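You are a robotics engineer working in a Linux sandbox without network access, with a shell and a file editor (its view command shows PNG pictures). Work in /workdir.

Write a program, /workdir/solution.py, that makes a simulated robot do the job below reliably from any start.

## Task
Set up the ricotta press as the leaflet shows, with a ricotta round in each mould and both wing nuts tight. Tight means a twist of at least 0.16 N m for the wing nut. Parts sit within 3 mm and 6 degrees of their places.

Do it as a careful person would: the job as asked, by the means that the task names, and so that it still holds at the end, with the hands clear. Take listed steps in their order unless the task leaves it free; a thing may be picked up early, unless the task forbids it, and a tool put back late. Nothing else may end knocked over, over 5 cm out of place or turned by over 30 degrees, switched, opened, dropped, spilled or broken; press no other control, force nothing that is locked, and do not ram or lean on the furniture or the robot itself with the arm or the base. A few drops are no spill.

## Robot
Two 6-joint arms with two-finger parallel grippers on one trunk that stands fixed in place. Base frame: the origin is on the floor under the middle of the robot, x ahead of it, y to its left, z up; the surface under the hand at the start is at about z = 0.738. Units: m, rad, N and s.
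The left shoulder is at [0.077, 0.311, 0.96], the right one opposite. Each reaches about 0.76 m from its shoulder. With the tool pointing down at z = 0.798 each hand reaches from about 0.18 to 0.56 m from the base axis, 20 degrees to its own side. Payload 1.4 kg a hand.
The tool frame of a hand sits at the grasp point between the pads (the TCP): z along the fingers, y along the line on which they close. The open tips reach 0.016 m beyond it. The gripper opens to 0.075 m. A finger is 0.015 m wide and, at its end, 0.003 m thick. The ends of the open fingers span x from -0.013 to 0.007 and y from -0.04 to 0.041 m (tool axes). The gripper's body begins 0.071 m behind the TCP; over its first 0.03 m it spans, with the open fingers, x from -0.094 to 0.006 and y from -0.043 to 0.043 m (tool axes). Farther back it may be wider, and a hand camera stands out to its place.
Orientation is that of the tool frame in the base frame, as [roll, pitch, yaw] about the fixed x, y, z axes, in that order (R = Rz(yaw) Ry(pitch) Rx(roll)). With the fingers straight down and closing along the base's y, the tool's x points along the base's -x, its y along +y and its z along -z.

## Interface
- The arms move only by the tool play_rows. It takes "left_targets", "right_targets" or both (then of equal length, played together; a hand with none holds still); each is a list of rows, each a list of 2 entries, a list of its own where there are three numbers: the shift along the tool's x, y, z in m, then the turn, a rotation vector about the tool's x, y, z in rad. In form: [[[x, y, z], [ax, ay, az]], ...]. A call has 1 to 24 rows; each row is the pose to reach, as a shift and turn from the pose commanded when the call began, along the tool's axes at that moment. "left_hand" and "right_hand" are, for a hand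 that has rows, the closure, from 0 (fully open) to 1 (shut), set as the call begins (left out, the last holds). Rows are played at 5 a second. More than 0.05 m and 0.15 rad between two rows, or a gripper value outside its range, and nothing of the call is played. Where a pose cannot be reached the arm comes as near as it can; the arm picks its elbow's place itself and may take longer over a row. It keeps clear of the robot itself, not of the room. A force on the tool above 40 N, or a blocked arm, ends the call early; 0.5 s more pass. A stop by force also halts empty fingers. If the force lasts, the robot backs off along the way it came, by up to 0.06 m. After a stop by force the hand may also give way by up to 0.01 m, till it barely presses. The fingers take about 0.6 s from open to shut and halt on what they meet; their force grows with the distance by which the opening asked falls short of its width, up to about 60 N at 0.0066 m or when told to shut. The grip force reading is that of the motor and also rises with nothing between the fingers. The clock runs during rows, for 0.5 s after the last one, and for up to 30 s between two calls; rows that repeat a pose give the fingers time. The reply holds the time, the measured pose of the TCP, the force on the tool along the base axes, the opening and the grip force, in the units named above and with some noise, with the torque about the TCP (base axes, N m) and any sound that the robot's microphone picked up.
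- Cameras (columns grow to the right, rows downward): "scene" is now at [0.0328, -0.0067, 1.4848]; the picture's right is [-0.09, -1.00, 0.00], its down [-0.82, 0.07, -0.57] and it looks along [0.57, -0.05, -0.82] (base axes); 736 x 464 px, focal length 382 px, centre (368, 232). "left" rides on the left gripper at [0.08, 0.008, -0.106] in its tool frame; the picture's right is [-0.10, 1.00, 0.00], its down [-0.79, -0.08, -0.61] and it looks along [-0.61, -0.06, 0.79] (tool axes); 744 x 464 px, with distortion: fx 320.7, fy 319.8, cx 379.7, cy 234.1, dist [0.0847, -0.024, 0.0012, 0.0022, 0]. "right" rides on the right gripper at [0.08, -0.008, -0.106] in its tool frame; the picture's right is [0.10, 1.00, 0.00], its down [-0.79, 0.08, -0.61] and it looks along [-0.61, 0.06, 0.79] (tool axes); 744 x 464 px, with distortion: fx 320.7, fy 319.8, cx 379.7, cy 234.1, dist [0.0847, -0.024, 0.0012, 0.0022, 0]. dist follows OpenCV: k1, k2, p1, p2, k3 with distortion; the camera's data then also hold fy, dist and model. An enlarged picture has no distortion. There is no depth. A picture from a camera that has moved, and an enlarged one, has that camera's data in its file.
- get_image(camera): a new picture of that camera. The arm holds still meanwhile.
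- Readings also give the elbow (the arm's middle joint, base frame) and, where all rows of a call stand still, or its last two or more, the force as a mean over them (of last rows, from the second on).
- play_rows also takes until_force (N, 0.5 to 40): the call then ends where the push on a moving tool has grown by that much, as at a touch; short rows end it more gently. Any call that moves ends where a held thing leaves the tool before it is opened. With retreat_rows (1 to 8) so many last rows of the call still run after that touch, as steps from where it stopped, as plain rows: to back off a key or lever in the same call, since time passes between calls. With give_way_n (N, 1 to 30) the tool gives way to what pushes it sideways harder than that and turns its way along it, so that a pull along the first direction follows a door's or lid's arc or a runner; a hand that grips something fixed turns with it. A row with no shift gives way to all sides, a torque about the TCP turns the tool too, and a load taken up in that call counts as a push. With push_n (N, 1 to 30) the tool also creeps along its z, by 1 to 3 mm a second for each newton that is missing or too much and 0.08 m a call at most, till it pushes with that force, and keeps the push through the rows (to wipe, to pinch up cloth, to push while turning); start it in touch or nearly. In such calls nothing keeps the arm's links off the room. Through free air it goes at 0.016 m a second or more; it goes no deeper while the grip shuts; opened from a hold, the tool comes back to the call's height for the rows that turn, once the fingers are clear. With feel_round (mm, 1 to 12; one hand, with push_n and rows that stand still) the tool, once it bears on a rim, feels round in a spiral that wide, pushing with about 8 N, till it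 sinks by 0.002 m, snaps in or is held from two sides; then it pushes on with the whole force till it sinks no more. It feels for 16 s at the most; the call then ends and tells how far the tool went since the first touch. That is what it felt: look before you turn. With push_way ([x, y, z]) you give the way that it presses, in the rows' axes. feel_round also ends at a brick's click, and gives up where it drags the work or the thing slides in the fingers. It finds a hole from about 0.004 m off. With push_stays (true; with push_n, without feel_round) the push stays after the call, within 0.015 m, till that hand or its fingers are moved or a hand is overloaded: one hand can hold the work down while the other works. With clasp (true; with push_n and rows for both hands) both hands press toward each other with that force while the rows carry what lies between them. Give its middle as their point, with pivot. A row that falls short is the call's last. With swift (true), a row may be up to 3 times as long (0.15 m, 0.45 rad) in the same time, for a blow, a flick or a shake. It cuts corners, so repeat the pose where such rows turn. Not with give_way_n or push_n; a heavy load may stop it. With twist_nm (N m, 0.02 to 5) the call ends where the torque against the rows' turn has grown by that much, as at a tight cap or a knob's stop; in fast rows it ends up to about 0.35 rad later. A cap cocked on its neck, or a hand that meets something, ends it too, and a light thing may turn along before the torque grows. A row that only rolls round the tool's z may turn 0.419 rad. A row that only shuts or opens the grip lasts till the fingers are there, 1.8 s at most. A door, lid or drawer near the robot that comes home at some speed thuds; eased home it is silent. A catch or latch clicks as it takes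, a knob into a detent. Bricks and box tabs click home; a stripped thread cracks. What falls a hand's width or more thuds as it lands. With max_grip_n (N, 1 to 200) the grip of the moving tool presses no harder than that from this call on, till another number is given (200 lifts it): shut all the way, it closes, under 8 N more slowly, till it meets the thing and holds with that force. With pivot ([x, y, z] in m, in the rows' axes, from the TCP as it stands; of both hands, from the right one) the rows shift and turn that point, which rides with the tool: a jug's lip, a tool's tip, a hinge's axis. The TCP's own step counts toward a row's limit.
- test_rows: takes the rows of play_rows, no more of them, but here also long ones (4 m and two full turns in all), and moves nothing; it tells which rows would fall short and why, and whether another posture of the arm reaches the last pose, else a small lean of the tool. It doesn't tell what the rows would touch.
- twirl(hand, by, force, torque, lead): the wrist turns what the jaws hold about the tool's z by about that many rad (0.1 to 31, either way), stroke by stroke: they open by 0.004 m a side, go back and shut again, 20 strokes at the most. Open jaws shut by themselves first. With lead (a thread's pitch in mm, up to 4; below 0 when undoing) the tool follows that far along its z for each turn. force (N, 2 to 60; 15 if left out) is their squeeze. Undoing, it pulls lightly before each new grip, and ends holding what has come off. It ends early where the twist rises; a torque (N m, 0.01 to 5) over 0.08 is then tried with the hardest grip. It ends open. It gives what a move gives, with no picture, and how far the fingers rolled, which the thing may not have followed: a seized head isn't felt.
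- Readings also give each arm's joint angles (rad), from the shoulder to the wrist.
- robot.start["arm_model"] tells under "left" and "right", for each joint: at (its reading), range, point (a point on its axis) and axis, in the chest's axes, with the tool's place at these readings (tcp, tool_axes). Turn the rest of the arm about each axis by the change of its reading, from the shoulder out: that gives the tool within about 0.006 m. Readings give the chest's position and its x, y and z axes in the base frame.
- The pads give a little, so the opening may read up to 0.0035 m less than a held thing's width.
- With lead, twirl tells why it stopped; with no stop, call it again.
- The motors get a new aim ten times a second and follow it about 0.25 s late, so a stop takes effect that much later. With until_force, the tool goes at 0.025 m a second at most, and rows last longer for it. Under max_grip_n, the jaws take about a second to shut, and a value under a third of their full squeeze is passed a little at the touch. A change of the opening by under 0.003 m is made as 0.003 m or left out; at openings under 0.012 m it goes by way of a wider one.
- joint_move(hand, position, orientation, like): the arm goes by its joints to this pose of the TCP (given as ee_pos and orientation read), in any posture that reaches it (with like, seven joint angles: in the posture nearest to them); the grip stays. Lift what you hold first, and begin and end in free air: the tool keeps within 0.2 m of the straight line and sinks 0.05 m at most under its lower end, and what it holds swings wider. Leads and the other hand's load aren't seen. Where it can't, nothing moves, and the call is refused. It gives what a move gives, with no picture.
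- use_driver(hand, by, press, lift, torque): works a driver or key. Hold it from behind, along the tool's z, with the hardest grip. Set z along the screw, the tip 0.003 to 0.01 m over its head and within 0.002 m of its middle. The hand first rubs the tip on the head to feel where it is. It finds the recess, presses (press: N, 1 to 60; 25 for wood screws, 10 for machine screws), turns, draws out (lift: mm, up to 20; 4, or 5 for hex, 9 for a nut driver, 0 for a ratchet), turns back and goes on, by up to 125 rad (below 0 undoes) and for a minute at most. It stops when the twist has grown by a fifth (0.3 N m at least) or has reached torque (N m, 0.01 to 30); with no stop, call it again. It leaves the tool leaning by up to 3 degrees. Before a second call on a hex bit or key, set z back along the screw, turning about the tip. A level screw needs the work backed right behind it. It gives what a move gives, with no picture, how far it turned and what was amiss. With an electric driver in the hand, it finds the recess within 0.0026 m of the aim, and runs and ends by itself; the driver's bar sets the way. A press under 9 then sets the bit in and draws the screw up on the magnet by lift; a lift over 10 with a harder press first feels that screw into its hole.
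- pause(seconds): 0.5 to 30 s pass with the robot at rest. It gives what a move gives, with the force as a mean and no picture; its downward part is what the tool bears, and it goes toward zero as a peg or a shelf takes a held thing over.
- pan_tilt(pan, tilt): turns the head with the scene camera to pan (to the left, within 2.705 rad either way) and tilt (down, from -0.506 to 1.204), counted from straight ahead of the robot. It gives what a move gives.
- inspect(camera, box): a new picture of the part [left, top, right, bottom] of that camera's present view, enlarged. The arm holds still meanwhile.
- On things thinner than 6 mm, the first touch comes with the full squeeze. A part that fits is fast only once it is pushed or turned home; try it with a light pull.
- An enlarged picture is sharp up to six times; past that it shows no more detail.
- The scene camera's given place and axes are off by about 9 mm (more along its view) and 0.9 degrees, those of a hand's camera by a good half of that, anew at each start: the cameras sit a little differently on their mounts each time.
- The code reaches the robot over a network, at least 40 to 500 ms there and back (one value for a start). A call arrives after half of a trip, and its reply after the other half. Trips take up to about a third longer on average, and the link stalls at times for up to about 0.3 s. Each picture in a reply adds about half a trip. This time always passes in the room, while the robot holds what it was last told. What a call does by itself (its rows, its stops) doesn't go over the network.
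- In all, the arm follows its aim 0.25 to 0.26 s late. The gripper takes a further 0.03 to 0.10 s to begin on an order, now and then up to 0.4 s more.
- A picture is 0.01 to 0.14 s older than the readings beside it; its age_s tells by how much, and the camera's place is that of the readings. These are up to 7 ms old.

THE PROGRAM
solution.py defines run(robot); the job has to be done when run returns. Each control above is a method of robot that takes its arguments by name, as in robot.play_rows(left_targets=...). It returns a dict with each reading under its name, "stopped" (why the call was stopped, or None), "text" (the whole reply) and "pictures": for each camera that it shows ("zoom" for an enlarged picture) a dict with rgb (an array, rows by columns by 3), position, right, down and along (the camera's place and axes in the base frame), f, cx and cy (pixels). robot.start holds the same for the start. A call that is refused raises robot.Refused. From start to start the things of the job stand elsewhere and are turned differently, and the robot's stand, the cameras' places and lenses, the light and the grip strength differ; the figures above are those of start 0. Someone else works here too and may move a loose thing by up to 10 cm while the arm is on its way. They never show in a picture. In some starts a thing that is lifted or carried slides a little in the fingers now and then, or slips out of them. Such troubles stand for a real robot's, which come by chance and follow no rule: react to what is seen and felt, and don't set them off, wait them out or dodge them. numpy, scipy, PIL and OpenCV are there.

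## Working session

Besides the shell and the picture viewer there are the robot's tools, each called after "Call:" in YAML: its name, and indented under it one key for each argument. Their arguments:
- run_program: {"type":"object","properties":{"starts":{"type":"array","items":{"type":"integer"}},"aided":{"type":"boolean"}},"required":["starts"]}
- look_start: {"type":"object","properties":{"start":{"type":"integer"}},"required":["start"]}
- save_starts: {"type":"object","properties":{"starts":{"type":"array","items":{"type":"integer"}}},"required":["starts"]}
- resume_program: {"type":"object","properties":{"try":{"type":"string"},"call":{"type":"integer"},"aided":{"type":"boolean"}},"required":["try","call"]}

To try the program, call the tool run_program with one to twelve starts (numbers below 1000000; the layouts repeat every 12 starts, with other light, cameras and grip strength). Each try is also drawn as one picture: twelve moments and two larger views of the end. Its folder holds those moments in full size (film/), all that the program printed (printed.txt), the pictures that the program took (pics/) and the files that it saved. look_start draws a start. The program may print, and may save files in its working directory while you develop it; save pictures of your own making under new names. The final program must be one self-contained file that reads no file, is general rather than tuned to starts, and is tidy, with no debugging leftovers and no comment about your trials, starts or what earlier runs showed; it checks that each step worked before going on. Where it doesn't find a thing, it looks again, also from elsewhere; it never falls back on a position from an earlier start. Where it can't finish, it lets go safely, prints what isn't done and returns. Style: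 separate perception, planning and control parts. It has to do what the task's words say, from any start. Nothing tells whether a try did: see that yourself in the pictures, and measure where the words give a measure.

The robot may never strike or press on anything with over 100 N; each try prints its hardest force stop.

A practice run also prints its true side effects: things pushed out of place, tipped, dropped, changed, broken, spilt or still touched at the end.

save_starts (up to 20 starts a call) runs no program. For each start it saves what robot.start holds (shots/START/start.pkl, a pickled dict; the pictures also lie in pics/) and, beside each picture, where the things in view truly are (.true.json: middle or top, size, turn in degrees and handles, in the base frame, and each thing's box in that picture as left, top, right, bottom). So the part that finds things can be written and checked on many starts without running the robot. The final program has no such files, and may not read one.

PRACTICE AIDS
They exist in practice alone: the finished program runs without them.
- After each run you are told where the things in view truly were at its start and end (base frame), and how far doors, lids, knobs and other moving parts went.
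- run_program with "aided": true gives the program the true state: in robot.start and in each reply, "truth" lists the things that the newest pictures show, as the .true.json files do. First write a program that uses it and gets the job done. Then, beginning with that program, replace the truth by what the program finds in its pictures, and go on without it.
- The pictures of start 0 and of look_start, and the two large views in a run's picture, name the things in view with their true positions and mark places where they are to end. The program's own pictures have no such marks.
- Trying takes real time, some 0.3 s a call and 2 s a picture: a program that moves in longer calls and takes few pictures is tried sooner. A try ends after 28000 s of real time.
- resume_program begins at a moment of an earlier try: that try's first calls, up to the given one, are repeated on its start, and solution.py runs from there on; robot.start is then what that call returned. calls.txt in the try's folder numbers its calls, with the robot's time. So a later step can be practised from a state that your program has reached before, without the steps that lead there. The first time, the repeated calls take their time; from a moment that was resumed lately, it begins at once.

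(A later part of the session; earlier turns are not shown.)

```bash
cd /workdir; wc -l dev/*.py; cat solution.py
```

```text
   89 dev/cad.py
   13 dev/core.py
   87 dev/dbg.py
   22 dev/kin0.py
   52 dev/kin1.py
   36 dev/lib0.py
  231 dev/p1_geometry.py
   72 dev/p2_arm.py
  219 dev/p3_fit.py
   78 dev/p4_shapes.py
  214 dev/p5_bench.py
  208 dev/p6_hand.py
  302 dev/p7_plan.py
  202 dev/p8_skills.py
   83 dev/p9_job.py
   14 dev/plot.py
   14 dev/sheet.py
   14 dev/truthbench.py
 1950 total
import sys; sys.path.insert(0,'/workdir/dev')
from dbg import *
def run(robot): guarded(main)(robot)
def main(robot):
    job=resume_job('013_start5/ck_524_nut.pkl',robot);bench=job.bench
    w=job.workers[1];h=w.hand;eye=w.eye;end=-1
    nut=bench.seated['nut',end];nut.pose=upright(nut.place,yaw_of(nut.pose))
    tilt=job.planner.turning(h,nut)[0];ahead=bearing(h.side,nut.place)
    def tool():
        hd=ahead+110*DEG-(ahead+110*DEG-yaw_of(nut.pose))%np.pi
        return job.planner.grip_pose('nut',nut.pose,hd,tilt)
    h.open_to(.075);w.travel(raised(tool(),.03));w.sight_press();h.settle(raised(tool(),.004))
    done=False
    for k in range(20):
        v=eye.view_of(box_around([nut],.02));eye.locate(v,[nut,bench.seated['spacer',end],bench.seated['bar',0]])
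        f=core.search([v],[nut],nut.pose,[.0005,.0005,.001,.004,.004,.1],[b for b in bench.assembly() if b is not nut]);p=f.motion@nut.pose;nut.pose=upright(p[:3,3],yaw_of(p))
        z=(nut.place[2]-bench.press.place[2])/bench.scale*1e3
        say('stroke',k,'z/s %.1f'%z,[t for t in true_rel() if t[0] in('nut','bar')],truth('nut'),truth('press'))
        h.settle(tool());h.shut(30);state(h,'shut')
        a=wrapped(yaw_of(h.pose@FINGERS_DOWN)-ahead)+np.pi/2;total=0
        n=1 if z>162 else int(a/(8*DEG))
        for i in range(n):
            p=h.pose;m=int(a/n/.14)+1;y0=yaw_of(p@FINGERS_DOWN)
            h.play([raised(swung(p,nut.place,-a/n*j/m),-.0002*a/n*j/m) for j in range(1,m+1)],hold=2)
            total+=wrapped(yaw_of(h.pose@FINGERS_DOWN)-y0+1.5)-1.5
            say('     turned %.1f'%(total/DEG),'strain',mm(h.strain[:3]),np.round(h.strain[3:]/DEG,1),'F',h.read('force'),'M',h.read('moment'),'op',mm(h.opening))
            if abs(h.read('moment')[2])>.3 or abs(h.strain[5])>9*DEG: done=True;break
        nut.pose=raised(swung(nut.pose,nut.place,total),total*.0002)
        if done: break
        h.relax();h.open_to(.075)
        p=h.pose;b=wrapped(yaw_of(tool()@FINGERS_DOWN)-yaw_of(p@FINGERS_DOWN)-2)+2
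        h.play([swung(p,nut.place,b*j/23) for j in range(1,24)]);h.settle(tool())
    job.surveyor.view_of(box_around(bench.assembly(),.02));say(true_rel(),truth('nut'),truth('press'))
    checkpoint(job,'snug')
```

```bash
cd /workdir/dev; cat p1_geometry.py p2_arm.py
```

```text
import cv2
import numpy as np
from scipy.spatial import ConvexHull
from scipy.spatial.transform import Rotation

# ----------------------------------------------------------------------------
# Geometry.  Poses are 4 x 4 matrices; lengths are in metres, angles in radians.
# ----------------------------------------------------------------------------
MM = 0.001
DEG = np.pi / 180
UP = np.array([0.0, 0.0, 1.0])


def rigid(rotation=None, shift=(0, 0, 0)):
    pose = np.eye(4)
    if rotation is not None:
        pose[:3, :3] = rotation
    pose[:3, 3] = shift
    return pose


def shifted(x=0.0, y=0.0, z=0.0):
    return rigid(None, (x, y, z))


def turned(axis, angle):
    """A turn about the x (0), y (1) or z (2) axis."""
    i, j = (axis + 1) % 3, (axis + 2) % 3
    pose = np.eye(4)
    pose[i, i] = pose[j, j] = np.cos(angle)
    pose[j, i] = np.sin(angle)
    pose[i, j] = -pose[j, i]
    return pose


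def upright(place, yaw=0.0):
    return shifted(*place) @ turned(2, yaw)


def inverse(pose):
    return rigid(pose[:3, :3].T, -pose[:3, :3].T @ pose[:3, 3])


def apply(pose, points):
    return np.asarray(points, float) @ pose[:3, :3].T + pose[:3, 3]


def from_twist(twist):
    """The pose for six numbers: a shift, then a rotation vector."""
    return rigid(Rotation.from_rotvec(twist[3:]).as_matrix(), twist[:3])


def to_twist(pose):
    return np.concatenate([pose[:3, 3], Rotation.from_matrix(pose[:3, :3]).as_rotvec()])


def yaw_of(pose):
    return np.arctan2(pose[1, 0], pose[0, 0])


def lean_of(pose):
    return np.arccos(np.clip(pose[2, 2], -1, 1))


def wrapped(angle, period=2 * np.pi):
    return (angle + period / 2) % period - period / 2


def norm(vector):
    return float(np.linalg.norm(vector))


def between(start, goal, share):
    """The pose that lies this share of the way from start to goal."""
    return displaced(start, share * difference(goal, start))


def apart(start, goal):
    """The distance and the angle between two poses."""
    twist = to_twist(inverse(start) @ goal)
    return norm(twist[:3]), norm(twist[3:])


def difference(goal, start):
    """The shift and the turn, along the bench's axes, that lead from start to goal."""
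    turn = Rotation.from_matrix(goal[:3, :3] @ start[:3, :3].T).as_rotvec()
    return np.concatenate([goal[:3, 3] - start[:3, 3], turn])


def displaced(pose, by):
    return rigid(Rotation.from_rotvec(by[3:]).as_matrix() @ pose[:3, :3], pose[:3, 3] + by[:3])


def shaken(pose, size=1.0):
    """A dying shake about a pose."""
    way = size * np.array([MM, MM, MM, 0.002, 0.002, 0.002])
    return [displaced(pose, swing * way) for swing in (6, -5, 4, -3, 2, -1.2, 0)]


def poses_along(waypoints, step, turn_step, eased=False):
    poses = []
    for start, goal in zip(waypoints, waypoints[1:]):
        distance, angle = apart(start, goal)
        count = int(max(distance / step, angle / turn_step) * (1.5 if eased else 1)) + 1
        shares = np.arange(1, count + 1) / count
        poses += [between(start, goal, share) for share in (shares ** 2 * (3 - 2 * shares) if eased else shares)]
    return poses


def swung(pose, centre, angle):
    """The pose turned about the vertical through centre."""
    return rigid(None, centre) @ turned(2, angle) @ rigid(None, -np.asarray(centre)) @ pose


def level(angle):
    return np.array([np.cos(angle), np.sin(angle), 0.0])


class Tube:
    """A solid cylinder along z, with an optional bore."""

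    def __init__(self, radius, low, high, bore=0.0, x=0.0):
        self.radius, self.low, self.high, self.bore, self.x = radius, low, high, bore, x

    def depth_along(self, points, rays):
        """The share of each ray (point + t * ray, t in 0..1) that runs inside."""
        px, py, dx, dy = points[:, 0] - self.x, points[:, 1], rays[:, 0], rays[:, 1]
        dz = np.where(np.abs(rays[:, 2]) < 1e-9, 1e-9, rays[:, 2])
        ta, tb = (self.low - points[:, 2]) / dz, (self.high - points[:, 2]) / dz
        first, last = np.maximum(np.minimum(ta, tb), 0), np.minimum(np.maximum(ta, tb), 1)
        a, b = dx * dx + dy * dy + 1e-14, px * dx + py * dy

        def within(radius):
            root = np.sqrt(np.maximum(b * b - a * (px * px + py * py - radius ** 2), 0))
            return np.maximum(np.minimum((root - b) / a, last) - np.maximum((-root - b) / a, first), 0)

        return within(self.radius) - (within(self.bore) if self.bore else 0)

    def distance(self, points):
        out = np.hypot(points[:, 0] - self.x, points[:, 1]) - self.radius
        over = np.maximum(self.low - points[:, 2], points[:, 2] - self.high)
        return np.minimum(np.maximum(out, over), 0) + np.hypot(np.maximum(out, 0), np.maximum(over, 0))


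class Convex:
    """A solid bounded by planes: normal . p <= offset."""

    def __init__(self, normals, offsets):
        lengths = np.linalg.norm(normals, axis=1)
        self.normals = np.asarray(normals, float) / lengths[:, None]
        self.offsets = np.asarray(offsets, float) / lengths

    def depth_along(self, points, rays):
        slack, rate = self.offsets - points @ self.normals.T, rays @ self.normals.T
        t = slack / np.where(np.abs(rate) < 1e-12, 1e-12, rate)
        first = np.where(rate <= -1e-12, t, 0).max(axis=1, initial=0)
        last = np.where(rate > -1e-12, t, 1).min(axis=1, initial=1)
        return np.maximum(last - first, 0)

    def distance(self, points):
        beyond = points @ self.normals.T - self.offsets
        return np.minimum(beyond.max(axis=1), 0) + np.linalg.norm(np.maximum(beyond, 0), axis=1)


def block(low, high):
    return Convex(np.vstack([np.eye(3), -np.eye(3)]), np.concatenate([high, -np.asarray(low, float)]))


class Shape:
    """The edges by which a thing is seen, and the solids by which it hides or blocks.

    circles: (x, z, radius), level; walls: (x, radius, low, high), upright
    cylinders whose silhouettes show; lines: polylines of corner points.
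    """

    def __init__(self, circles=(), walls=(), lines=(), solids=()):
        self.circles, self.walls, self.solids = circles, walls, solids
        self.segments = [(np.array(a, float), np.array(b, float))
                         for line in lines for a, b in zip(line, line[1:])]

    def outline(self, eye, step):
        """Points and unit tangents along the edges, as seen from eye."""
        points, tangents, segments = [], [], list(self.segments)
        for x, z, radius in self.circles:
            angles = np.linspace(0, 2 * np.pi, max(12, int(2 * np.pi * radius / step)), endpoint=False)
            cos, sin, zero = np.cos(angles), np.sin(angles), 0 * angles
            points.append(np.column_stack([x + radius * cos, radius * sin, zero + z]))
            tangents.append(np.column_stack([-sin, cos, zero]))
        for x, radius, low, high in self.walls:
            away = np.hypot(eye[0] - x, eye[1])
            if away > 1.5 * radius:
                for sign in (-1, 1):
                    angle = np.arctan2(eye[1], eye[0] - x) + sign * np.arccos(radius / away)
                    foot = np.array([x + radius * np.cos(angle), radius * np.sin(angle), 0])
                    segments.append((foot + low * UP, foot + high * UP))
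        for a, b in segments:
            count = max(1, int(norm(b - a) / step))
            points.append(a + np.outer((np.arange(count) + 0.5) / count, b - a))
            tangents.append(np.tile((b - a) / norm(b - a), (count, 1)))
        if not points:
            return np.zeros((0, 3)), np.zeros((0, 3))
        return np.vstack(points), np.vstack(tangents)


class Body:
    """A shape at a pose."""

    def __init__(self, shape, pose, kind=None):
        self.shape, self.pose, self.kind = shape, pose, kind

    @property
    def place(self):
        return self.pose[:3, 3]

    def at(self, pose):
        return Body(self.shape, pose, self.kind)

    def hides(self, points, eye):
        back = inverse(self.pose)
        local = apply(back, points)
        rays = apply(back, eye) - local
        lengths = np.linalg.norm(rays, axis=1)
        hidden = np.zeros(len(points), bool)
        for solid in self.shape.solids:
            hidden |= solid.depth_along(local, rays) * lengths > 0.5 * MM
        return hidden

    def distance(self, points):
        local = apply(inverse(self.pose), points)
        return np.min([solid.distance(local) for solid in self.shape.solids], axis=0)

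# ----------------------------------------------------------------------------
# The robot: kinematics and the room that a hand takes up
# ----------------------------------------------------------------------------
SIDES = {"left": 1, "right": -1}
UPPER_ARM, FOREARM, FOREARM_BEND = 0.264, np.hypot(0.245, 0.06), np.arctan2(0.06, 0.245)
SHOULDER_OUT, WRIST_DROP, WRIST_IN_TOOL = 0.02, 0.074, np.array([-0.044, 0.0, -0.1663])
JOINT_LOW = np.array([-2.583, -1.536, 0.035, -1.536, 0.035, -2.059])
JOINT_HIGH = np.array([3.019, 2.059, 3.054, 1.536, 3.107, 2.059])
FINGERS_DOWN = turned(1, np.pi)
FULL_OPENING = 0.075
TIP_REACH = 0.016


def shoulder_of(side):
    return np.array([0.06, 0.3 * SIDES[side], 0.96])


def bearing(side, place):
    """The direction of a place as seen from an arm's shoulder."""
    away = np.asarray(place)[:2] - shoulder_of(side)[:2]
    return np.arctan2(away[1], away[0])


def tool_pose(place, heading, tilt):
    """Fingers down, then tilted to point along heading; the camera trails behind."""
    return upright(place, heading) @ turned(1, -tilt) @ FINGERS_DOWN


def reach_margin(side, tool):
    """How far a tool pose is from the arm's limits, in radians; below 0 it is out of reach."""
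    wrist = apply(tool, WRIST_IN_TOOL) - shoulder_of(side)
    swing = np.arctan2(wrist[1], wrist[0])
    hand = turned(2, -swing) @ tool @ FINGERS_DOWN
    pitch, roll = np.arctan2(hand[0, 2], hand[2, 2]), np.arctan2(hand[1, 0], hand[1, 1])
    sway = -np.arcsin(np.clip(hand[1, 2], -1, 1))
    out = np.hypot(wrist[0], wrist[1]) - SHOULDER_OUT + WRIST_DROP * np.sin(pitch)
    up = wrist[2] + WRIST_DROP * np.cos(pitch)
    span = np.hypot(out, up)
    slack = (UPPER_ARM + FOREARM - span - 0.004) * 10
    if slack < 0 or span < 0.2:
        return min(slack, -0.01)
    lift = np.pi / 2 - np.arctan2(up, out) - np.arccos(
        (UPPER_ARM ** 2 + span ** 2 - FOREARM ** 2) / (2 * UPPER_ARM * span))
    forearm = FOREARM_BEND - np.arctan2(up - UPPER_ARM * np.cos(lift), out - UPPER_ARM * np.sin(lift))
    sign = SIDES[side]
    joints = np.array([-sign * swing, lift, np.pi / 2 + forearm - lift, np.pi / 2 + pitch - forearm,
                       np.pi / 2 + sign * sway, sign * roll])
    return float(min(slack, (joints - JOINT_LOW).min(), (JOINT_HIGH - joints).min()))


def grid(xs, ys, zs):
    return np.stack(np.meshgrid(xs, ys, zs), axis=-1).reshape(-1, 3)


def finger_section(z):
    """A finger at height z of the tool frame: its back edge (x) and its thickness."""
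    return (np.interp(z, [-0.058, -0.045, -0.02, 0.002, 0.016], [-0.094, -0.062, -0.037, -0.017, -0.005]),
            np.interp(z, [-0.052, -0.0114, 0.016], [0.024, 0.0077, 0.003]))


def hand_points(opening):
    """Points on the outside of a gripper with its camera, in the tool frame."""
    points = [grid(np.linspace(-0.094, 0.006, 9), np.linspace(-0.043, 0.043, 8), [-0.071, -0.1]),
              grid(np.linspace(-0.08, -0.008, 4), np.linspace(-0.036, 0.036, 4), [-0.13, -0.16, -0.2]),
              grid(np.linspace(0.0, 0.07, 7), [-0.012, 0.012], [-0.116]),
              grid([0.068, 0.086, 0.104], [-0.024, -0.008, 0.008, 0.024], [-0.098, -0.13])]
    for z in np.linspace(-0.07, TIP_REACH, 10):
        back, thick = finger_section(z)
        across = opening / 2 + np.array([0, thick])
        points.append(grid(np.linspace(back, 0.006, int((0.006 - back) / 0.011) + 2), [*across, *-across], [z]))
    return np.vstack(points)
```

```bash
cd /workdir/dev; cat p3_fit.py p4_shapes.py
```

```text
# ----------------------------------------------------------------------------
# Perception: fitting shapes to the edges in pictures
# ----------------------------------------------------------------------------
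class View:
    """An undistorted picture with its camera.  The pose's axes are right, down, along."""

    def __init__(self, picture):
        self.rgb = np.asarray(picture["rgb"])[:, :, :3]
        self.focal = float(picture["f"])
        self.centre = np.array([picture["cx"], picture["cy"]], float)
        self.size = np.array(self.rgb.shape[1::-1])
        axes = np.column_stack([picture["right"], picture["down"], picture["along"]])
        self.pose = rigid(Rotation.from_matrix(axes).as_matrix(), picture["position"])
        self.screens = []
        self._slopes = None

    @property
    def eye(self):
        return self.pose[:3, 3]

    @property
    def slopes(self):
        """Colour gradients along columns and rows, with the exposure evened out."""
        if self._slopes is None:
            image = self.rgb.astype(np.float32)
            image = cv2.GaussianBlur(22 * np.sqrt(image * (100 / (image.mean() + 1)) + 12), (0, 0), 0.9)
            self._slopes = [cv2.Sobel(image, -1, *order, ksize=3) / 8 for order in ((1, 0), (0, 1))]
        return self._slopes

    def project(self, points):
        local = apply(inverse(self.pose), points)
        return self.centre + self.focal * local[..., :2] / np.maximum(local[..., 2:], 1e-3)

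    def shows(self, pixels, border=2):
        return np.all((pixels > border) & (pixels < self.size - 1 - border), axis=-1)

    def on_level(self, pixels, height):
        """Where the rays through these pixels meet a level plane."""
        flat = (np.atleast_2d(pixels) - self.centre) / self.focal
        rays = np.column_stack([flat, np.ones(len(flat))]) @ self.pose[:3, :3].T
        return self.eye + rays * ((height - self.eye[2]) / rays[:, 2:])

    def from_above(self, middle, half, cell=MM):
        """A square around middle as seen from straight above, true to scale on that level."""
        count = int(2 * half / cell)
        centre = (count - 1) / 2
        corners = np.array([[0, 0], [count, 0], [count, count], [0, count]], np.float32)
        points = np.asarray(middle) + np.column_stack([(centre - corners[:, ::-1]) * cell, np.zeros(4)])
        warp = cv2.getPerspectiveTransform(self.project(points).astype(np.float32), corners)
        return View({"rgb": cv2.warpPerspective(self.rgb, warp, (count, count), borderMode=cv2.BORDER_REPLICATE),
                     "f": 1 / cell, "cx": centre, "cy": centre, "position": middle + UP,
                     "right": [0, -1, 0], "down": [-1, 0, 0], "along": [0, 0, -1]})

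    def colours(self, points):
        pixels = self.project(points)
        x, y = np.round(pixels[self.shows(pixels)]).astype(int).T
        return self.rgb[y, x].astype(float)

    def outline(self, bodies, others=(), spacing=7):
        """The visible edge points of the bodies, their pixels and their normals in the picture."""
        points, tangents = [], []
        for body in bodies:
            eye = apply(inverse(body.pose), self.eye)
            p, t = body.shape.outline(eye, spacing * norm(eye) / self.focal)
            points.append(apply(body.pose, p))
            tangents.append(t @ body.pose[:3, :3].T)
        points, tangents = np.vstack(points), np.vstack(tangents)
        keep = self.shows(self.project(points))
        for body in [*bodies, *others, *self.screens]:
            keep[keep] = ~body.hides(points[keep], self.eye)
        points, tangents = points[keep], tangents[keep]
        pixels = self.project(points)
        along = self.project(points + 1e-4 * tangents) - pixels
        along /= np.linalg.norm(along, axis=1, keepdims=True) + 1e-12
        return points, pixels, np.column_stack([-along[:, 1], along[:, 0]])

    def edges_across(self, pixels, normals, reach):
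        """Offsets and strengths (0..1) of the edges met along each normal."""
        steps = np.arange(-reach - 1, reach + 2, dtype=np.float32)
        nx, ny = normals[:, :1].astype(np.float32), normals[:, 1:].astype(np.float32)
        x, y = pixels[:, :1].astype(np.float32) + steps * nx, pixels[:, 1:].astype(np.float32) + steps * ny
        gx, gy = (sum(cv2.remap(slope, x - k * ny, y + k * nx, cv2.INTER_LINEAR) for k in (-2, 0, 2)) / 3
                  for slope in self.slopes)
        across = np.linalg.norm(gx * nx[..., None] + gy * ny[..., None], axis=2)
        along = np.linalg.norm(gy * nx[..., None] - gx * ny[..., None], axis=2)
        before, here, after = across[:, :-2], across[:, 1:-1], across[:, 2:]
        peak = (here > before) & (here >= after)
        offsets = steps[1:-1] + peak * 0.5 * (before - after) / np.minimum(before - 2 * here + after, -1e-6)
        contrast = np.maximum(here - 1.5 * along[:, 1:-1] - 0.7, 0)
        return offsets, peak * contrast / (contrast + 3.5)

    def edge_maps(self, shrink, bins=12):
        """Coarse maps of the edge strength, one for each direction of the normal."""
        gx, gy = self.slopes
        xx, yy, xy = (cv2.GaussianBlur(m.sum(axis=2), (0, 0), 1.0) for m in (gx * gx, gy * gy, gx * gy))
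        contrast = np.maximum(np.sqrt(np.hypot(xx - yy, 2 * xy)) - 1.0, 0)
        strength, direction = contrast / (contrast + 4), 0.5 * np.arctan2(2 * xy, xx - yy)
        maps = []
        for k in range(bins):
            match = strength * np.exp(-0.5 * (wrapped(direction - k * np.pi / bins, np.pi) / 0.2) ** 2)
            match = cv2.resize(match.astype(np.float32), None, fx=1 / shrink, fy=1 / shrink,
                               interpolation=cv2.INTER_AREA)
            maps.append(cv2.GaussianBlur(match, (0, 0), 0.7))
        return maps


class Fit:
    """A rigid motion that lays bodies onto their edges; score is their mean support, 0..1."""

    def __init__(self, motion, score=0.0, count=0, cost=0.0):
        self.motion, self.score, self.count, self.cost = motion, score, count, cost

    @property
    def merit(self):
        return self.score - 0.002 * self.cost


def pixel_rates(view, points, frame):
    """How each point's pixel moves with the six numbers of a twist in frame: (n, 2, 6)."""
    local = apply(inverse(view.pose), points)
    axes = (view.pose[:3, :3].T @ frame[:3, :3]).T
    arms = (points - frame[:3, 3]) @ view.pose[:3, :3]
    moves = np.stack([np.broadcast_to(a, arms.shape) for a in axes] + [np.cross(a, arms) for a in axes], axis=2)
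    depth = local[:, 2, None, None]
    return view.focal * (moves[:, :2] - moves[:, 2:] * local[:, :2, None] / depth) / depth


def refine(views, bodies, frame, spread, others=(), twist=np.zeros(6), blurs=(6, 3, 1.5, 1)):
    """Move the bodies as one until their outline lies on the pictures' edges.

    The motion is a twist in frame; spread is what is expected of its six numbers.
    """
    twist, spread = np.array(twist, float), np.asarray(spread, float)
    for blur in blurs:
        motion = frame @ from_twist(twist) @ inverse(frame)
        moved = [body.at(motion @ body.pose) for body in bodies]
        rates, offsets, strengths = [], [], []
        for view in views:
            points, pixels, normals = view.outline(moved, others)
            if len(points):
                rates.append(np.einsum("ni,nij->nj", normals, pixel_rates(view, points, motion @ frame)))
                found = view.edges_across(pixels, normals, int(2.5 * blur) + 2)
                offsets.append(found[0])
                strengths.append(found[1])
        if sum(map(len, rates)) < 10:
            return Fit(motion)
        rates, offsets, strengths = np.vstack(rates) * spread, np.vstack(offsets), np.vstack(strengths)
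        trust = min(1.0, 60 / len(rates)) / (0.25 + 0.1 * blur ** 2)
        step = np.zeros(6)
        for _ in range(6):
            support = strengths * np.exp(-0.5 * ((offsets - (rates @ step)[:, None]) / blur) ** 2)
            shares = support ** 2 / ((support ** 2).sum(axis=1, keepdims=True) + 0.03)
            step = np.linalg.solve(trust * rates.T @ (rates * shares.sum(axis=1)[:, None]) + np.eye(6),
                                   trust * rates.T @ (shares * offsets).sum(axis=1) - twist / spread)
        twist = to_twist(from_twist(twist) @ from_twist(step * spread))
    return Fit(frame @ from_twist(twist) @ inverse(frame), float(support.max(axis=1).mean()), len(rates),
               float(np.sum((twist / spread) ** 2)))


def correlate(maps, pixels, normals, shrink, reach):
    """The mean edge support of an outline for every shift of up to reach cells."""
    bins = np.round(np.arctan2(normals[:, 1], normals[:, 0]) * len(maps) / np.pi).astype(int) % len(maps)
    cells = np.round((pixels + 0.5) / shrink - 0.5).astype(int)
    padded = {k: cv2.copyMakeBorder(maps[k], *[reach + 1] * 4, cv2.BORDER_CONSTANT) for k in set(bins)}
    total = np.zeros((2 * reach + 1,) * 2, np.float32)
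    for (x, y), k in zip(cells + 1, bins):
        total += padded[k][y:y + 2 * reach + 1, x:x + 2 * reach + 1]
    return total / max(len(bins), 1)


def peaks_of(scores, count):
    rows, columns = np.nonzero(scores >= cv2.dilate(scores, np.ones((5, 5), np.uint8)))
    order = np.argsort(-scores[rows, columns])[:count]
    return [(float(scores[r, c]), np.array([c, r], float)) for r, c in zip(rows[order], columns[order])]


def search(views, bodies, frame, spread, others=(), turns=(0.0,), tries=5):
    """Like refine, for a rough guess: first slide the outline over the first picture."""
    view, spread, shrink = views[0], np.asarray(spread, float), 3
    maps, seeds = view.edge_maps(shrink), []
    for turn in turns:
        start = np.array([0, 0, 0, 0, 0, turn])
        motion = frame @ from_twist(start) @ inverse(frame)
        points, pixels, normals = view.outline([body.at(motion @ body.pose) for body in bodies], others)
        if len(points) < 10:
            continue
        rate = pixel_rates(view, points, frame).mean(axis=0) * spread
        scatter = rate @ rate.T + np.eye(2)
        reach = int(min(3.5 * np.sqrt(scatter.diagonal().max()), 300) / shrink) + 1
        for score, cell in peaks_of(correlate(maps, pixels, normals, shrink, reach), tries):
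            unlikely = rate.T @ np.linalg.solve(scatter, (cell - reach) * shrink)
            seeds.append((score * np.exp(-0.02 * unlikely @ unlikely), start + unlikely * spread))
    seeds.sort(key=lambda seed: -seed[0])
    fits = [refine(views, bodies, frame, spread, others, twist) for _, twist in seeds[:tries]]
    fits.append(refine(views, bodies, frame, spread, others))
    most = max(fit.count for fit in fits)
    return max(fits, key=lambda fit: fit.merit * min(1.0, 1.3 * fit.count / max(most, 1)))



def sweep(view, shapes, height, middle, half, yaws, count, shrink=2):
    """Likely places of an upright shape in a square, judged by its level edges at one height."""
    top = view.from_above(middle + height * UP, half)
    maps, reach, found = top.edge_maps(shrink), int(half / MM / shrink), []
    for shape in shapes:
        points, tangents = shape.outline(UP, 4 * MM)
        level = (np.abs(points[:, 2] - height) < 2 * MM) & (np.abs(tangents[:, 2]) < 0.5)
        for yaw in yaws:
            pose = upright(middle, yaw)
            normals = (tangents[level] @ pose[:3, :3].T)[:, :2] * [-1, 1]
            scores = correlate(maps, top.project(apply(pose, points[level])), normals, shrink, reach)
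            for score, cell in peaks_of(scores, count):
                place = middle + np.append((reach - cell[::-1]) * shrink * MM, 0)
                found.append((score, Body(shape, upright(place, yaw))))
    best = []
    for _, body in sorted(found, key=lambda entry: -entry[0]):
        if len(best) < count and all(norm(body.place - other.place) > 8 * MM for other in best):
            best.append(body)
    return best

# ----------------------------------------------------------------------------
# Perception: the shapes of the parts.  Sizes are in millimetres at scale 1.
# ----------------------------------------------------------------------------
RING_X, RING_TOP, ROD_X, ROD_TOP = 40.0, 35.5, 100.0, 174.6
HEIGHT = {"mould": 60.0, "round": 44.0, "follower": 50.0, "bar": 16.0, "spacer": 20.0, "nut": 12.0}
WIDTH = {"mould": 58.0, "round": 48.6, "follower": 22.0, "bar": 32.0, "spacer": 20.0, "nut": 18.0}
TRAY_FLOOR, TRAY_RIM = 4 * MM, 12 * MM


def rectangle(x, y, z):
    return [(x, y, z), (-x, y, z), (-x, -y, z), (x, -y, z), (x, y, z)]


def scaled_shape(scale, circles=(), walls=(), lines=(), tubes=(), blocks=()):
    k = scale * MM
    return Shape(k * np.array(circles), k * np.array(walls), [k * np.array(line) for line in lines],
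                 [Tube(*(k * np.array(tube))) for tube in tubes] + [block(*(k * np.array(b))) for b in blocks])


def part_shapes(scale):
    ends = (-1, 1)
    rings = [(29, 29.4), (29, 33.6), (33.8, 30), (33.8, 33.1), (35.5, 30.8), (35.5, 32.2)]
    wing = [(8.5, 12.4), (17.9, 22), (22, 16.5)]
    return {
        "press": scaled_shape(
            scale, [(e * RING_X, z, r) for e in ends for z, r in rings],
            lines=[[(e * x, y, 34.85) for x, y in ((12, b), (a, b), (a, -b), (12, -b))]
                   for e in ends for a, b in ((83.4, 51.9), (81.5, 49.3))],
            tubes=[(32.5, 0, 34.9, 30.6, e * RING_X) for e in ends], blocks=[((-120, -68, 0), (120, 68, 26))]),
        "rod": scaled_shape(
            scale, [(0, 0, 3.12)], [(0, 3.9, -24, -1.5)], tubes=[(3.8, -ROD_TOP, -1.2)]),
        "mould": scaled_shape(
            scale, [(0, 1.1, 29), (0, 59.15, 29), (0, 60, 28.1), (0, 60, 26.65), (0, 59.1, 25.8)],
            [(0, 29, 3, 57)], tubes=[(28.85, 0, 59, 25.95)]),
        "round": scaled_shape(
            scale, [(0, 2.85, 24.3), (0, 41.05, 24.3), (0, 44, 21.8)], [(0, 24.3, 4, 40)],
            tubes=[(24, 0, 40.9), (21.4, 0, 43.7)]),
        "follower": scaled_shape(
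            scale, [(0, 1.0, 25.2), (0, 7.7, 25.2), (0, 9, 24.1), (0, 49, 11), (0, 50, 10.05)],
            [(0, 11, 12, 48), (0, 25.2, 1, 8)], tubes=[(25.05, 0, 7.6), (10.9, 0, 48.9)]),
        "bar": scaled_shape(
            scale, [(e * ROD_X, 16, 4.75) for e in ends],
            lines=[rectangle(116, 15.9, 0.2), rectangle(116, 15.9, 16)]
            + [[(x, y, 0), (x, y, 16)] for x in (-116, 116) for y in (-15.9, 15.9)],
            blocks=[((-115.9, -15.8, 0.3), (115.9, 15.8, 15.9))]),
        "spacer": scaled_shape(
            scale, [(0, 0.7, 10), (0, 18.95, 10), (0, 20, 9), (0, 20, 5.5), (0, 18.95, 4.5)], [(0, 10, 1, 19)],
            tubes=[(9.9, 0, 18.85, 4.6), (8.8, 0, 19.8, 5.7)]),
        "nut": scaled_shape(
            scale, [(0, 11.2, 9), (0, 12, 8.2), (0, 12, 5.1), (0, 11.2, 4.35)],
            lines=[[(e * x, y, z) for x, z in wing] for e in ends for y in (-1.75, 1.75)]
            + [[(e * x, -1.75, z), (e * x, 1.75, z)] for e in ends for x, z in wing[1:]],
            tubes=[(8.9, 0, 11.1, 4.45), (8, 0, 11.8, 5.3)],
            blocks=[((e * 17 - 3, -1.6, 8), (e * 17 + 3, 1.6, 17)) for e in ends]),
    }


def finger_shape(opening):
    """Both fingers as the hand's camera sees them, in the tool frame."""
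    edges = [[(6.3, 3.36, 13), (6.39, 7.65, -11.4), (6.56, 15.27, -30)], [(7, 0.2, 14.72), (7, 1.8, 14.72)],
             [(4, 0, 15.7), (-4.66, 0, 15.7), (-17.25, 0, 1.92), (-36.98, 1.38, -20)]]
    return Shape(lines=[[(x * MM, sign * (opening / 2 + y * MM), z * MM) for x, y, z in edge]
                        for sign in (-1, 1) for edge in edges])


def finger_screen(opening):
    """Solids a little larger than the fingers and the gripper's body: what they hide."""
    solids = [block([-0.094, -0.06, -0.1], [0.008, 0.06, -0.068])]
    for sign in (-1, 1):
        for heights in ((0.0168, 0.002, -0.0114), (-0.0114, -0.045, -0.068)):
            corners = []
            for z in heights:
                back, thick = finger_section(z)
                corners.append(grid([back - MM, 0.0078], sign * (opening / 2 + np.array([-0.5 * MM, thick + MM])), [z]))
            planes = ConvexHull(np.vstack(corners)).equations
            solids.append(Convex(planes[:, :3], -planes[:, 3]))
    return Shape(solids=solids)
```

```bash
cd /workdir/dev; cat p5_bench.py
```

```text
# ----------------------------------------------------------------------------
# Perception: what is where on the bench
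# ----------------------------------------------------------------------------
ENDS = (-1, 1)
SEAT_X = {"mould": RING_X, "round": RING_X, "follower": RING_X, "bar": 0.0, "spacer": ROD_X, "nut": ROD_X}
SEAT_Z = {"mould": 26.3, "round": 30.0, "follower": 74.0, "bar": 124.0, "spacer": 140.0, "nut": 160.0}
WORK_AREA = np.array([[0.22, -0.62], [0.76, 0.62]])
TABLE_GUESS = 0.741


class Trouble(Exception):
    """A step has not gone as it should."""


class Bench:
    """The press, the parts and the trays, in the frame that the scene camera gives."""

    def __init__(self):
        self.table, self.scale, self.scale_doubt = TABLE_GUESS, 1.0, 0.025
        self.shapes = part_shapes(self.scale)
        self.press, self.trays, self.loose, self.seated = None, [], [], {}

    def size(self, millimetres):
        return millimetres * MM * self.scale

    def body(self, kind, pose):
        return Body(self.shapes[kind], pose, kind)

    def rod(self, end):
        return self.body("rod", self.press.pose @ shifted(end * self.size(ROD_X), 0, self.size(ROD_TOP)))

    def seat(self, kind, end):
        return self.press.pose @ shifted(end * self.size(SEAT_X[kind]), 0, self.size(SEAT_Z[kind]))

    def mouth(self, kind, end):
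        """The place where the foot of a part enters its seat."""
        if kind in ("round", "follower"):
            return self.seated["mould", end].place + self.size(HEIGHT["mould"]) * UP
        return apply(self.press.pose, self.size(np.array([end * SEAT_X[kind], 0, RING_TOP if kind == "mould" else ROD_TOP])))

    def assembly(self):
        return [self.press, *map(self.rod, ENDS), *self.seated.values()]

    def everything(self):
        return [*self.assembly(), *self.loose, *self.trays]

    def move_press(self, pose):
        motion = pose @ inverse(self.press.pose)
        for body in (self.press, *self.seated.values()):
            body.pose = motion @ body.pose

    def rescale(self, scale, eye):
        """Take the parts to be of another size, and so at another distance from the scene camera."""
        factor, self.scale, self.shapes = scale / self.scale, scale, part_shapes(scale)
        self.table = eye[2] + factor * (self.table - eye[2])
        for body in (self.press, *self.seated.values(), *self.loose, *self.trays):
            body.pose = rigid(body.pose[:3, :3], eye + factor * (body.place - eye))
            body.shape = self.shapes.get(body.kind, body.shape)

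    def floor_at(self, place):
        on_tray = any(tray.distance(np.array([[*place[:2], self.table + 2 * MM]]))[0] <= 0 for tray in self.trays)
        return self.table + TRAY_FLOOR * on_tray


class Camera:
    """Takes enlarged pictures of given points."""

    def __init__(self, link, name, picture):
        self.link, self.name, self.wide = link, name, View(picture)
        self.distortion = picture["dist"][:2] if "dist" in picture else (0.0, 0.0)

    def pixels(self, local):
        flat = np.clip(local[:, :2] / np.maximum(local[:, 2:], 0.02), -1.2, 1.2)
        squared = np.sum(flat ** 2, axis=1, keepdims=True)
        return self.wide.centre + self.wide.focal * flat * (
            1 + self.distortion[0] * squared + self.distortion[1] * squared ** 2)

    def enlarge(self, local):
        """A picture that takes in these points, given in the camera's own frame."""
        size = self.wide.size
        pixels = np.clip(self.pixels(local), 0, size)
        low, high = pixels.min(axis=0), pixels.max(axis=0)
        half = size / 2 * np.clip(np.max((high - low) / size), 0.2, 1.0)
        middle = np.clip((low + high) / 2, half, size - half)
        box = [float(edge) for edge in (*(middle - half), *(middle + half))]
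        return View(self.link.call("inspect", camera=self.name, box=box)["pictures"]["zoom"])


def box_around(bodies, margin):
    """Corner points of the room that the bodies' edges take up, with a margin."""
    corners = []
    for body in bodies:
        points = body.shape.outline(UP, 5 * MM)[0]
        corners.append(apply(body.pose, grid(*zip(points.min(axis=0) - margin, points.max(axis=0) + margin))))
    return np.vstack(corners)


class Surveyor:
    """Finds the press, the trays and the parts with the scene camera."""

    SOUGHT = (("mould", 2, 60, 0.5), ("round", 2, 43, 0.48), ("bar", 1, 16, 0.55),
              ("follower", 2, 8, 0.4), ("spacer", 2, 20, 0.54), ("nut", 2, 12, 0.4))

    def __init__(self, link, bench):
        self.bench = bench
        link.call("pan_tilt", pan=0.0, tilt=1.0)
        self.camera = Camera(link, "scene", link.call("get_image", camera="scene")["pictures"]["scene"])
        self.eye = self.camera.wide.eye

    def view_of(self, points):
        return self.camera.enlarge(apply(inverse(self.camera.wide.pose), points))

    def tile(self, middle, half):
        return self.view_of(middle + grid([-half, half], [-half, half], [0, 0.05]))

    def find_press(self, scales):
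        """Sweep the middle of the table for the drip tray; its size in the picture gives the scale."""
        bench, found = self.bench, []
        for y in (0.0, 0.2, -0.2):
            middle = np.array([0.48, y, bench.table])
            view, shapes = self.tile(middle, 0.27), {part_shapes(s)["press"]: s for s in scales}
            for body in sweep(view, shapes, bench.size(34.5), middle, 0.3, np.arange(0, 180, 5) * DEG, 3, shrink=3):
                fit = refine([view], [body], body.pose, [0.02, 0.02, 0.03, 0.01, 0.01, 0.05])
                found.append((fit.score, shapes[body.shape], fit.motion @ body.pose))
            score, scale, pose = max(found, key=lambda entry: entry[0])
            if score > 0.42:
                factor = (self.eye[2] - bench.table) / (self.eye[2] - pose[2, 3])
                return upright(self.eye + factor * (pose[:3, 3] - self.eye), yaw_of(pose)), scale * factor
        raise Trouble("the press is not to be seen")

    def survey_press(self):
        bench = self.bench
        if bench.press is None:
            pose, bench.scale = self.find_press(np.linspace(0.9, 1.1, 6))
            bench.shapes = part_shapes(bench.scale)
            bench.press = bench.body("press", pose)
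        elif not bench.seated:
            pose = self.find_press([bench.scale])[0]
            bench.move_press(pose)
        else:
            self.follow_press()

    def follow_press(self):
        """Find the press again, with what is on it, near where it was."""
        bench = self.bench
        for spread, turns in ((0.008, [0]), (0.05, np.arange(-60, 61, 4) * DEG)):
            view = self.view_of(box_around(bench.assembly(), 0.02 + 2 * spread))
            fit = search([view], bench.assembly(), bench.press.pose,
                         [spread, spread, 0.004, 0.01, 0.01, 5 * spread], turns=turns)
            if fit.score > 0.36:
                pose = fit.motion @ bench.press.pose
                place = view.on_level(view.project(pose[:3, 3]), bench.table)[0]
                return bench.move_press(upright(place, yaw_of(pose)))
        raise Trouble("the press is not to be seen")

    def survey_trays(self):
        """The trays are the large blue patches."""
        bench = self.bench
        middle = np.array([0.5, 0.0, bench.table + TRAY_RIM])
        view = self.view_of(grid(*WORK_AREA.T, [bench.table]))
        top = view.from_above(middle, 0.66, cell=2 * MM)
        red, _, blue = cv2.GaussianBlur(top.rgb.astype(np.float32), (0, 0), 1).transpose(2, 0, 1)
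        blueness = (blue - red) / (blue + red + 10)
        middle_rows = blueness[len(blue) * 2 // 5:len(blue) * 3 // 5]
        mask = cv2.morphologyEx(np.uint8(blueness > np.percentile(middle_rows, 92) - 0.1), cv2.MORPH_OPEN, np.ones((3, 3)))
        bench.trays = []
        for contour in cv2.findContours(mask, cv2.RETR_EXTERNAL, cv2.CHAIN_APPROX_SIMPLE)[0]:
            corners = top.on_level(cv2.boxPoints(cv2.minAreaRect(contour)), middle[2])
            long, wide = sorted((corners[1] - corners[0], corners[2] - corners[1]), key=norm, reverse=True)
            if 0.2 < norm(long) < 0.45 and 0.09 < norm(wide) < 0.3:
                x, y = norm(long) / 2, norm(wide) / 2
                rims = [block([-x, e * y - 0.004 - 0.004 * e, 0], [x, e * y + 0.004 - 0.004 * e, TRAY_RIM]) for e in ENDS]
                rims += [block([e * x - 0.004 - 0.004 * e, -y, 0], [e * x + 0.004 - 0.004 * e, y, TRAY_RIM]) for e in ENDS]
                pose = upright([*corners.mean(axis=0)[:2], bench.table], np.arctan2(long[1], long[0]))
                bench.trays.append(Body(Shape(solids=[block([-x, -y, 0], [x, y, TRAY_FLOOR]), *rims]), pose, "tray"))

    def survey_parts(self):
        """Find the parts that stand loose on the trays or the table."""
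        bench = self.bench
        middles = [np.array([0.49, y, bench.table + TRAY_FLOOR]) for y in (0.36, 0.0, -0.36)]
        tiles = [(self.tile(middle, 0.24), middle) for middle in middles]
        bench.loose = []
        for kind, number, height, least in self.SOUGHT:
            number -= sum(body.kind == kind for body in bench.seated.values())
            found = [self.examine(view, kind, body.pose) for view, middle in tiles if number
                     for body in sweep(view, [bench.shapes[kind]], bench.size(height), middle, 0.25,
                                       np.arange(0, 180, 3) * DEG if kind == "bar" else [0], 8)
                     if self.is_vacant(body.place) and view.shows(view.project(body.place), 30)]
            for score, body in sorted(found, key=lambda entry: -entry[0]):
                if number and score > least and self.is_vacant(body.place):
                    bench.loose.append(body)
                    number -= 1

    def is_vacant(self, place):
        bench = self.bench
        point = np.array([[*place[:2], bench.table + 0.01]])
        return (all(body.distance(point)[0] > 0.008 for body in [bench.press, *bench.loose])
                and all(norm((body.place - place)[:2]) > 0.018 for body in bench.loose))

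    def examine(self, view, kind, pose):
        """How well a part of this kind stands at about this pose, and where exactly."""
        bench, fits = self.bench, []
        pose = upright(view.on_level(view.project(pose[:3, 3]), bench.floor_at(pose[:3, 3]))[0], yaw_of(pose))
        expected = len(view.outline([bench.body(kind, pose)])[0])
        for yaw in np.arange(0, 180, 15) * DEG if kind == "nut" else [0]:
            body = bench.body(kind, pose @ turned(2, yaw))
            fit = refine([view], [body], body.pose, [0.004, 0.004, 0.004, 0.01, 0.01, 0.1],
                         [*bench.assembly(), *bench.loose], blurs=(2, 1.5, 1.2))
            moved = fit.motion @ body.pose
            place = view.on_level(view.project(moved[:3, 3]), pose[2, 3])[0]
            fits.append((fit.merit * min(1.0, 1.6 * fit.count / max(expected, 1)),
                         body.at(upright(place, yaw_of(moved)))))
        return max(fits, key=lambda entry: entry[0])
```

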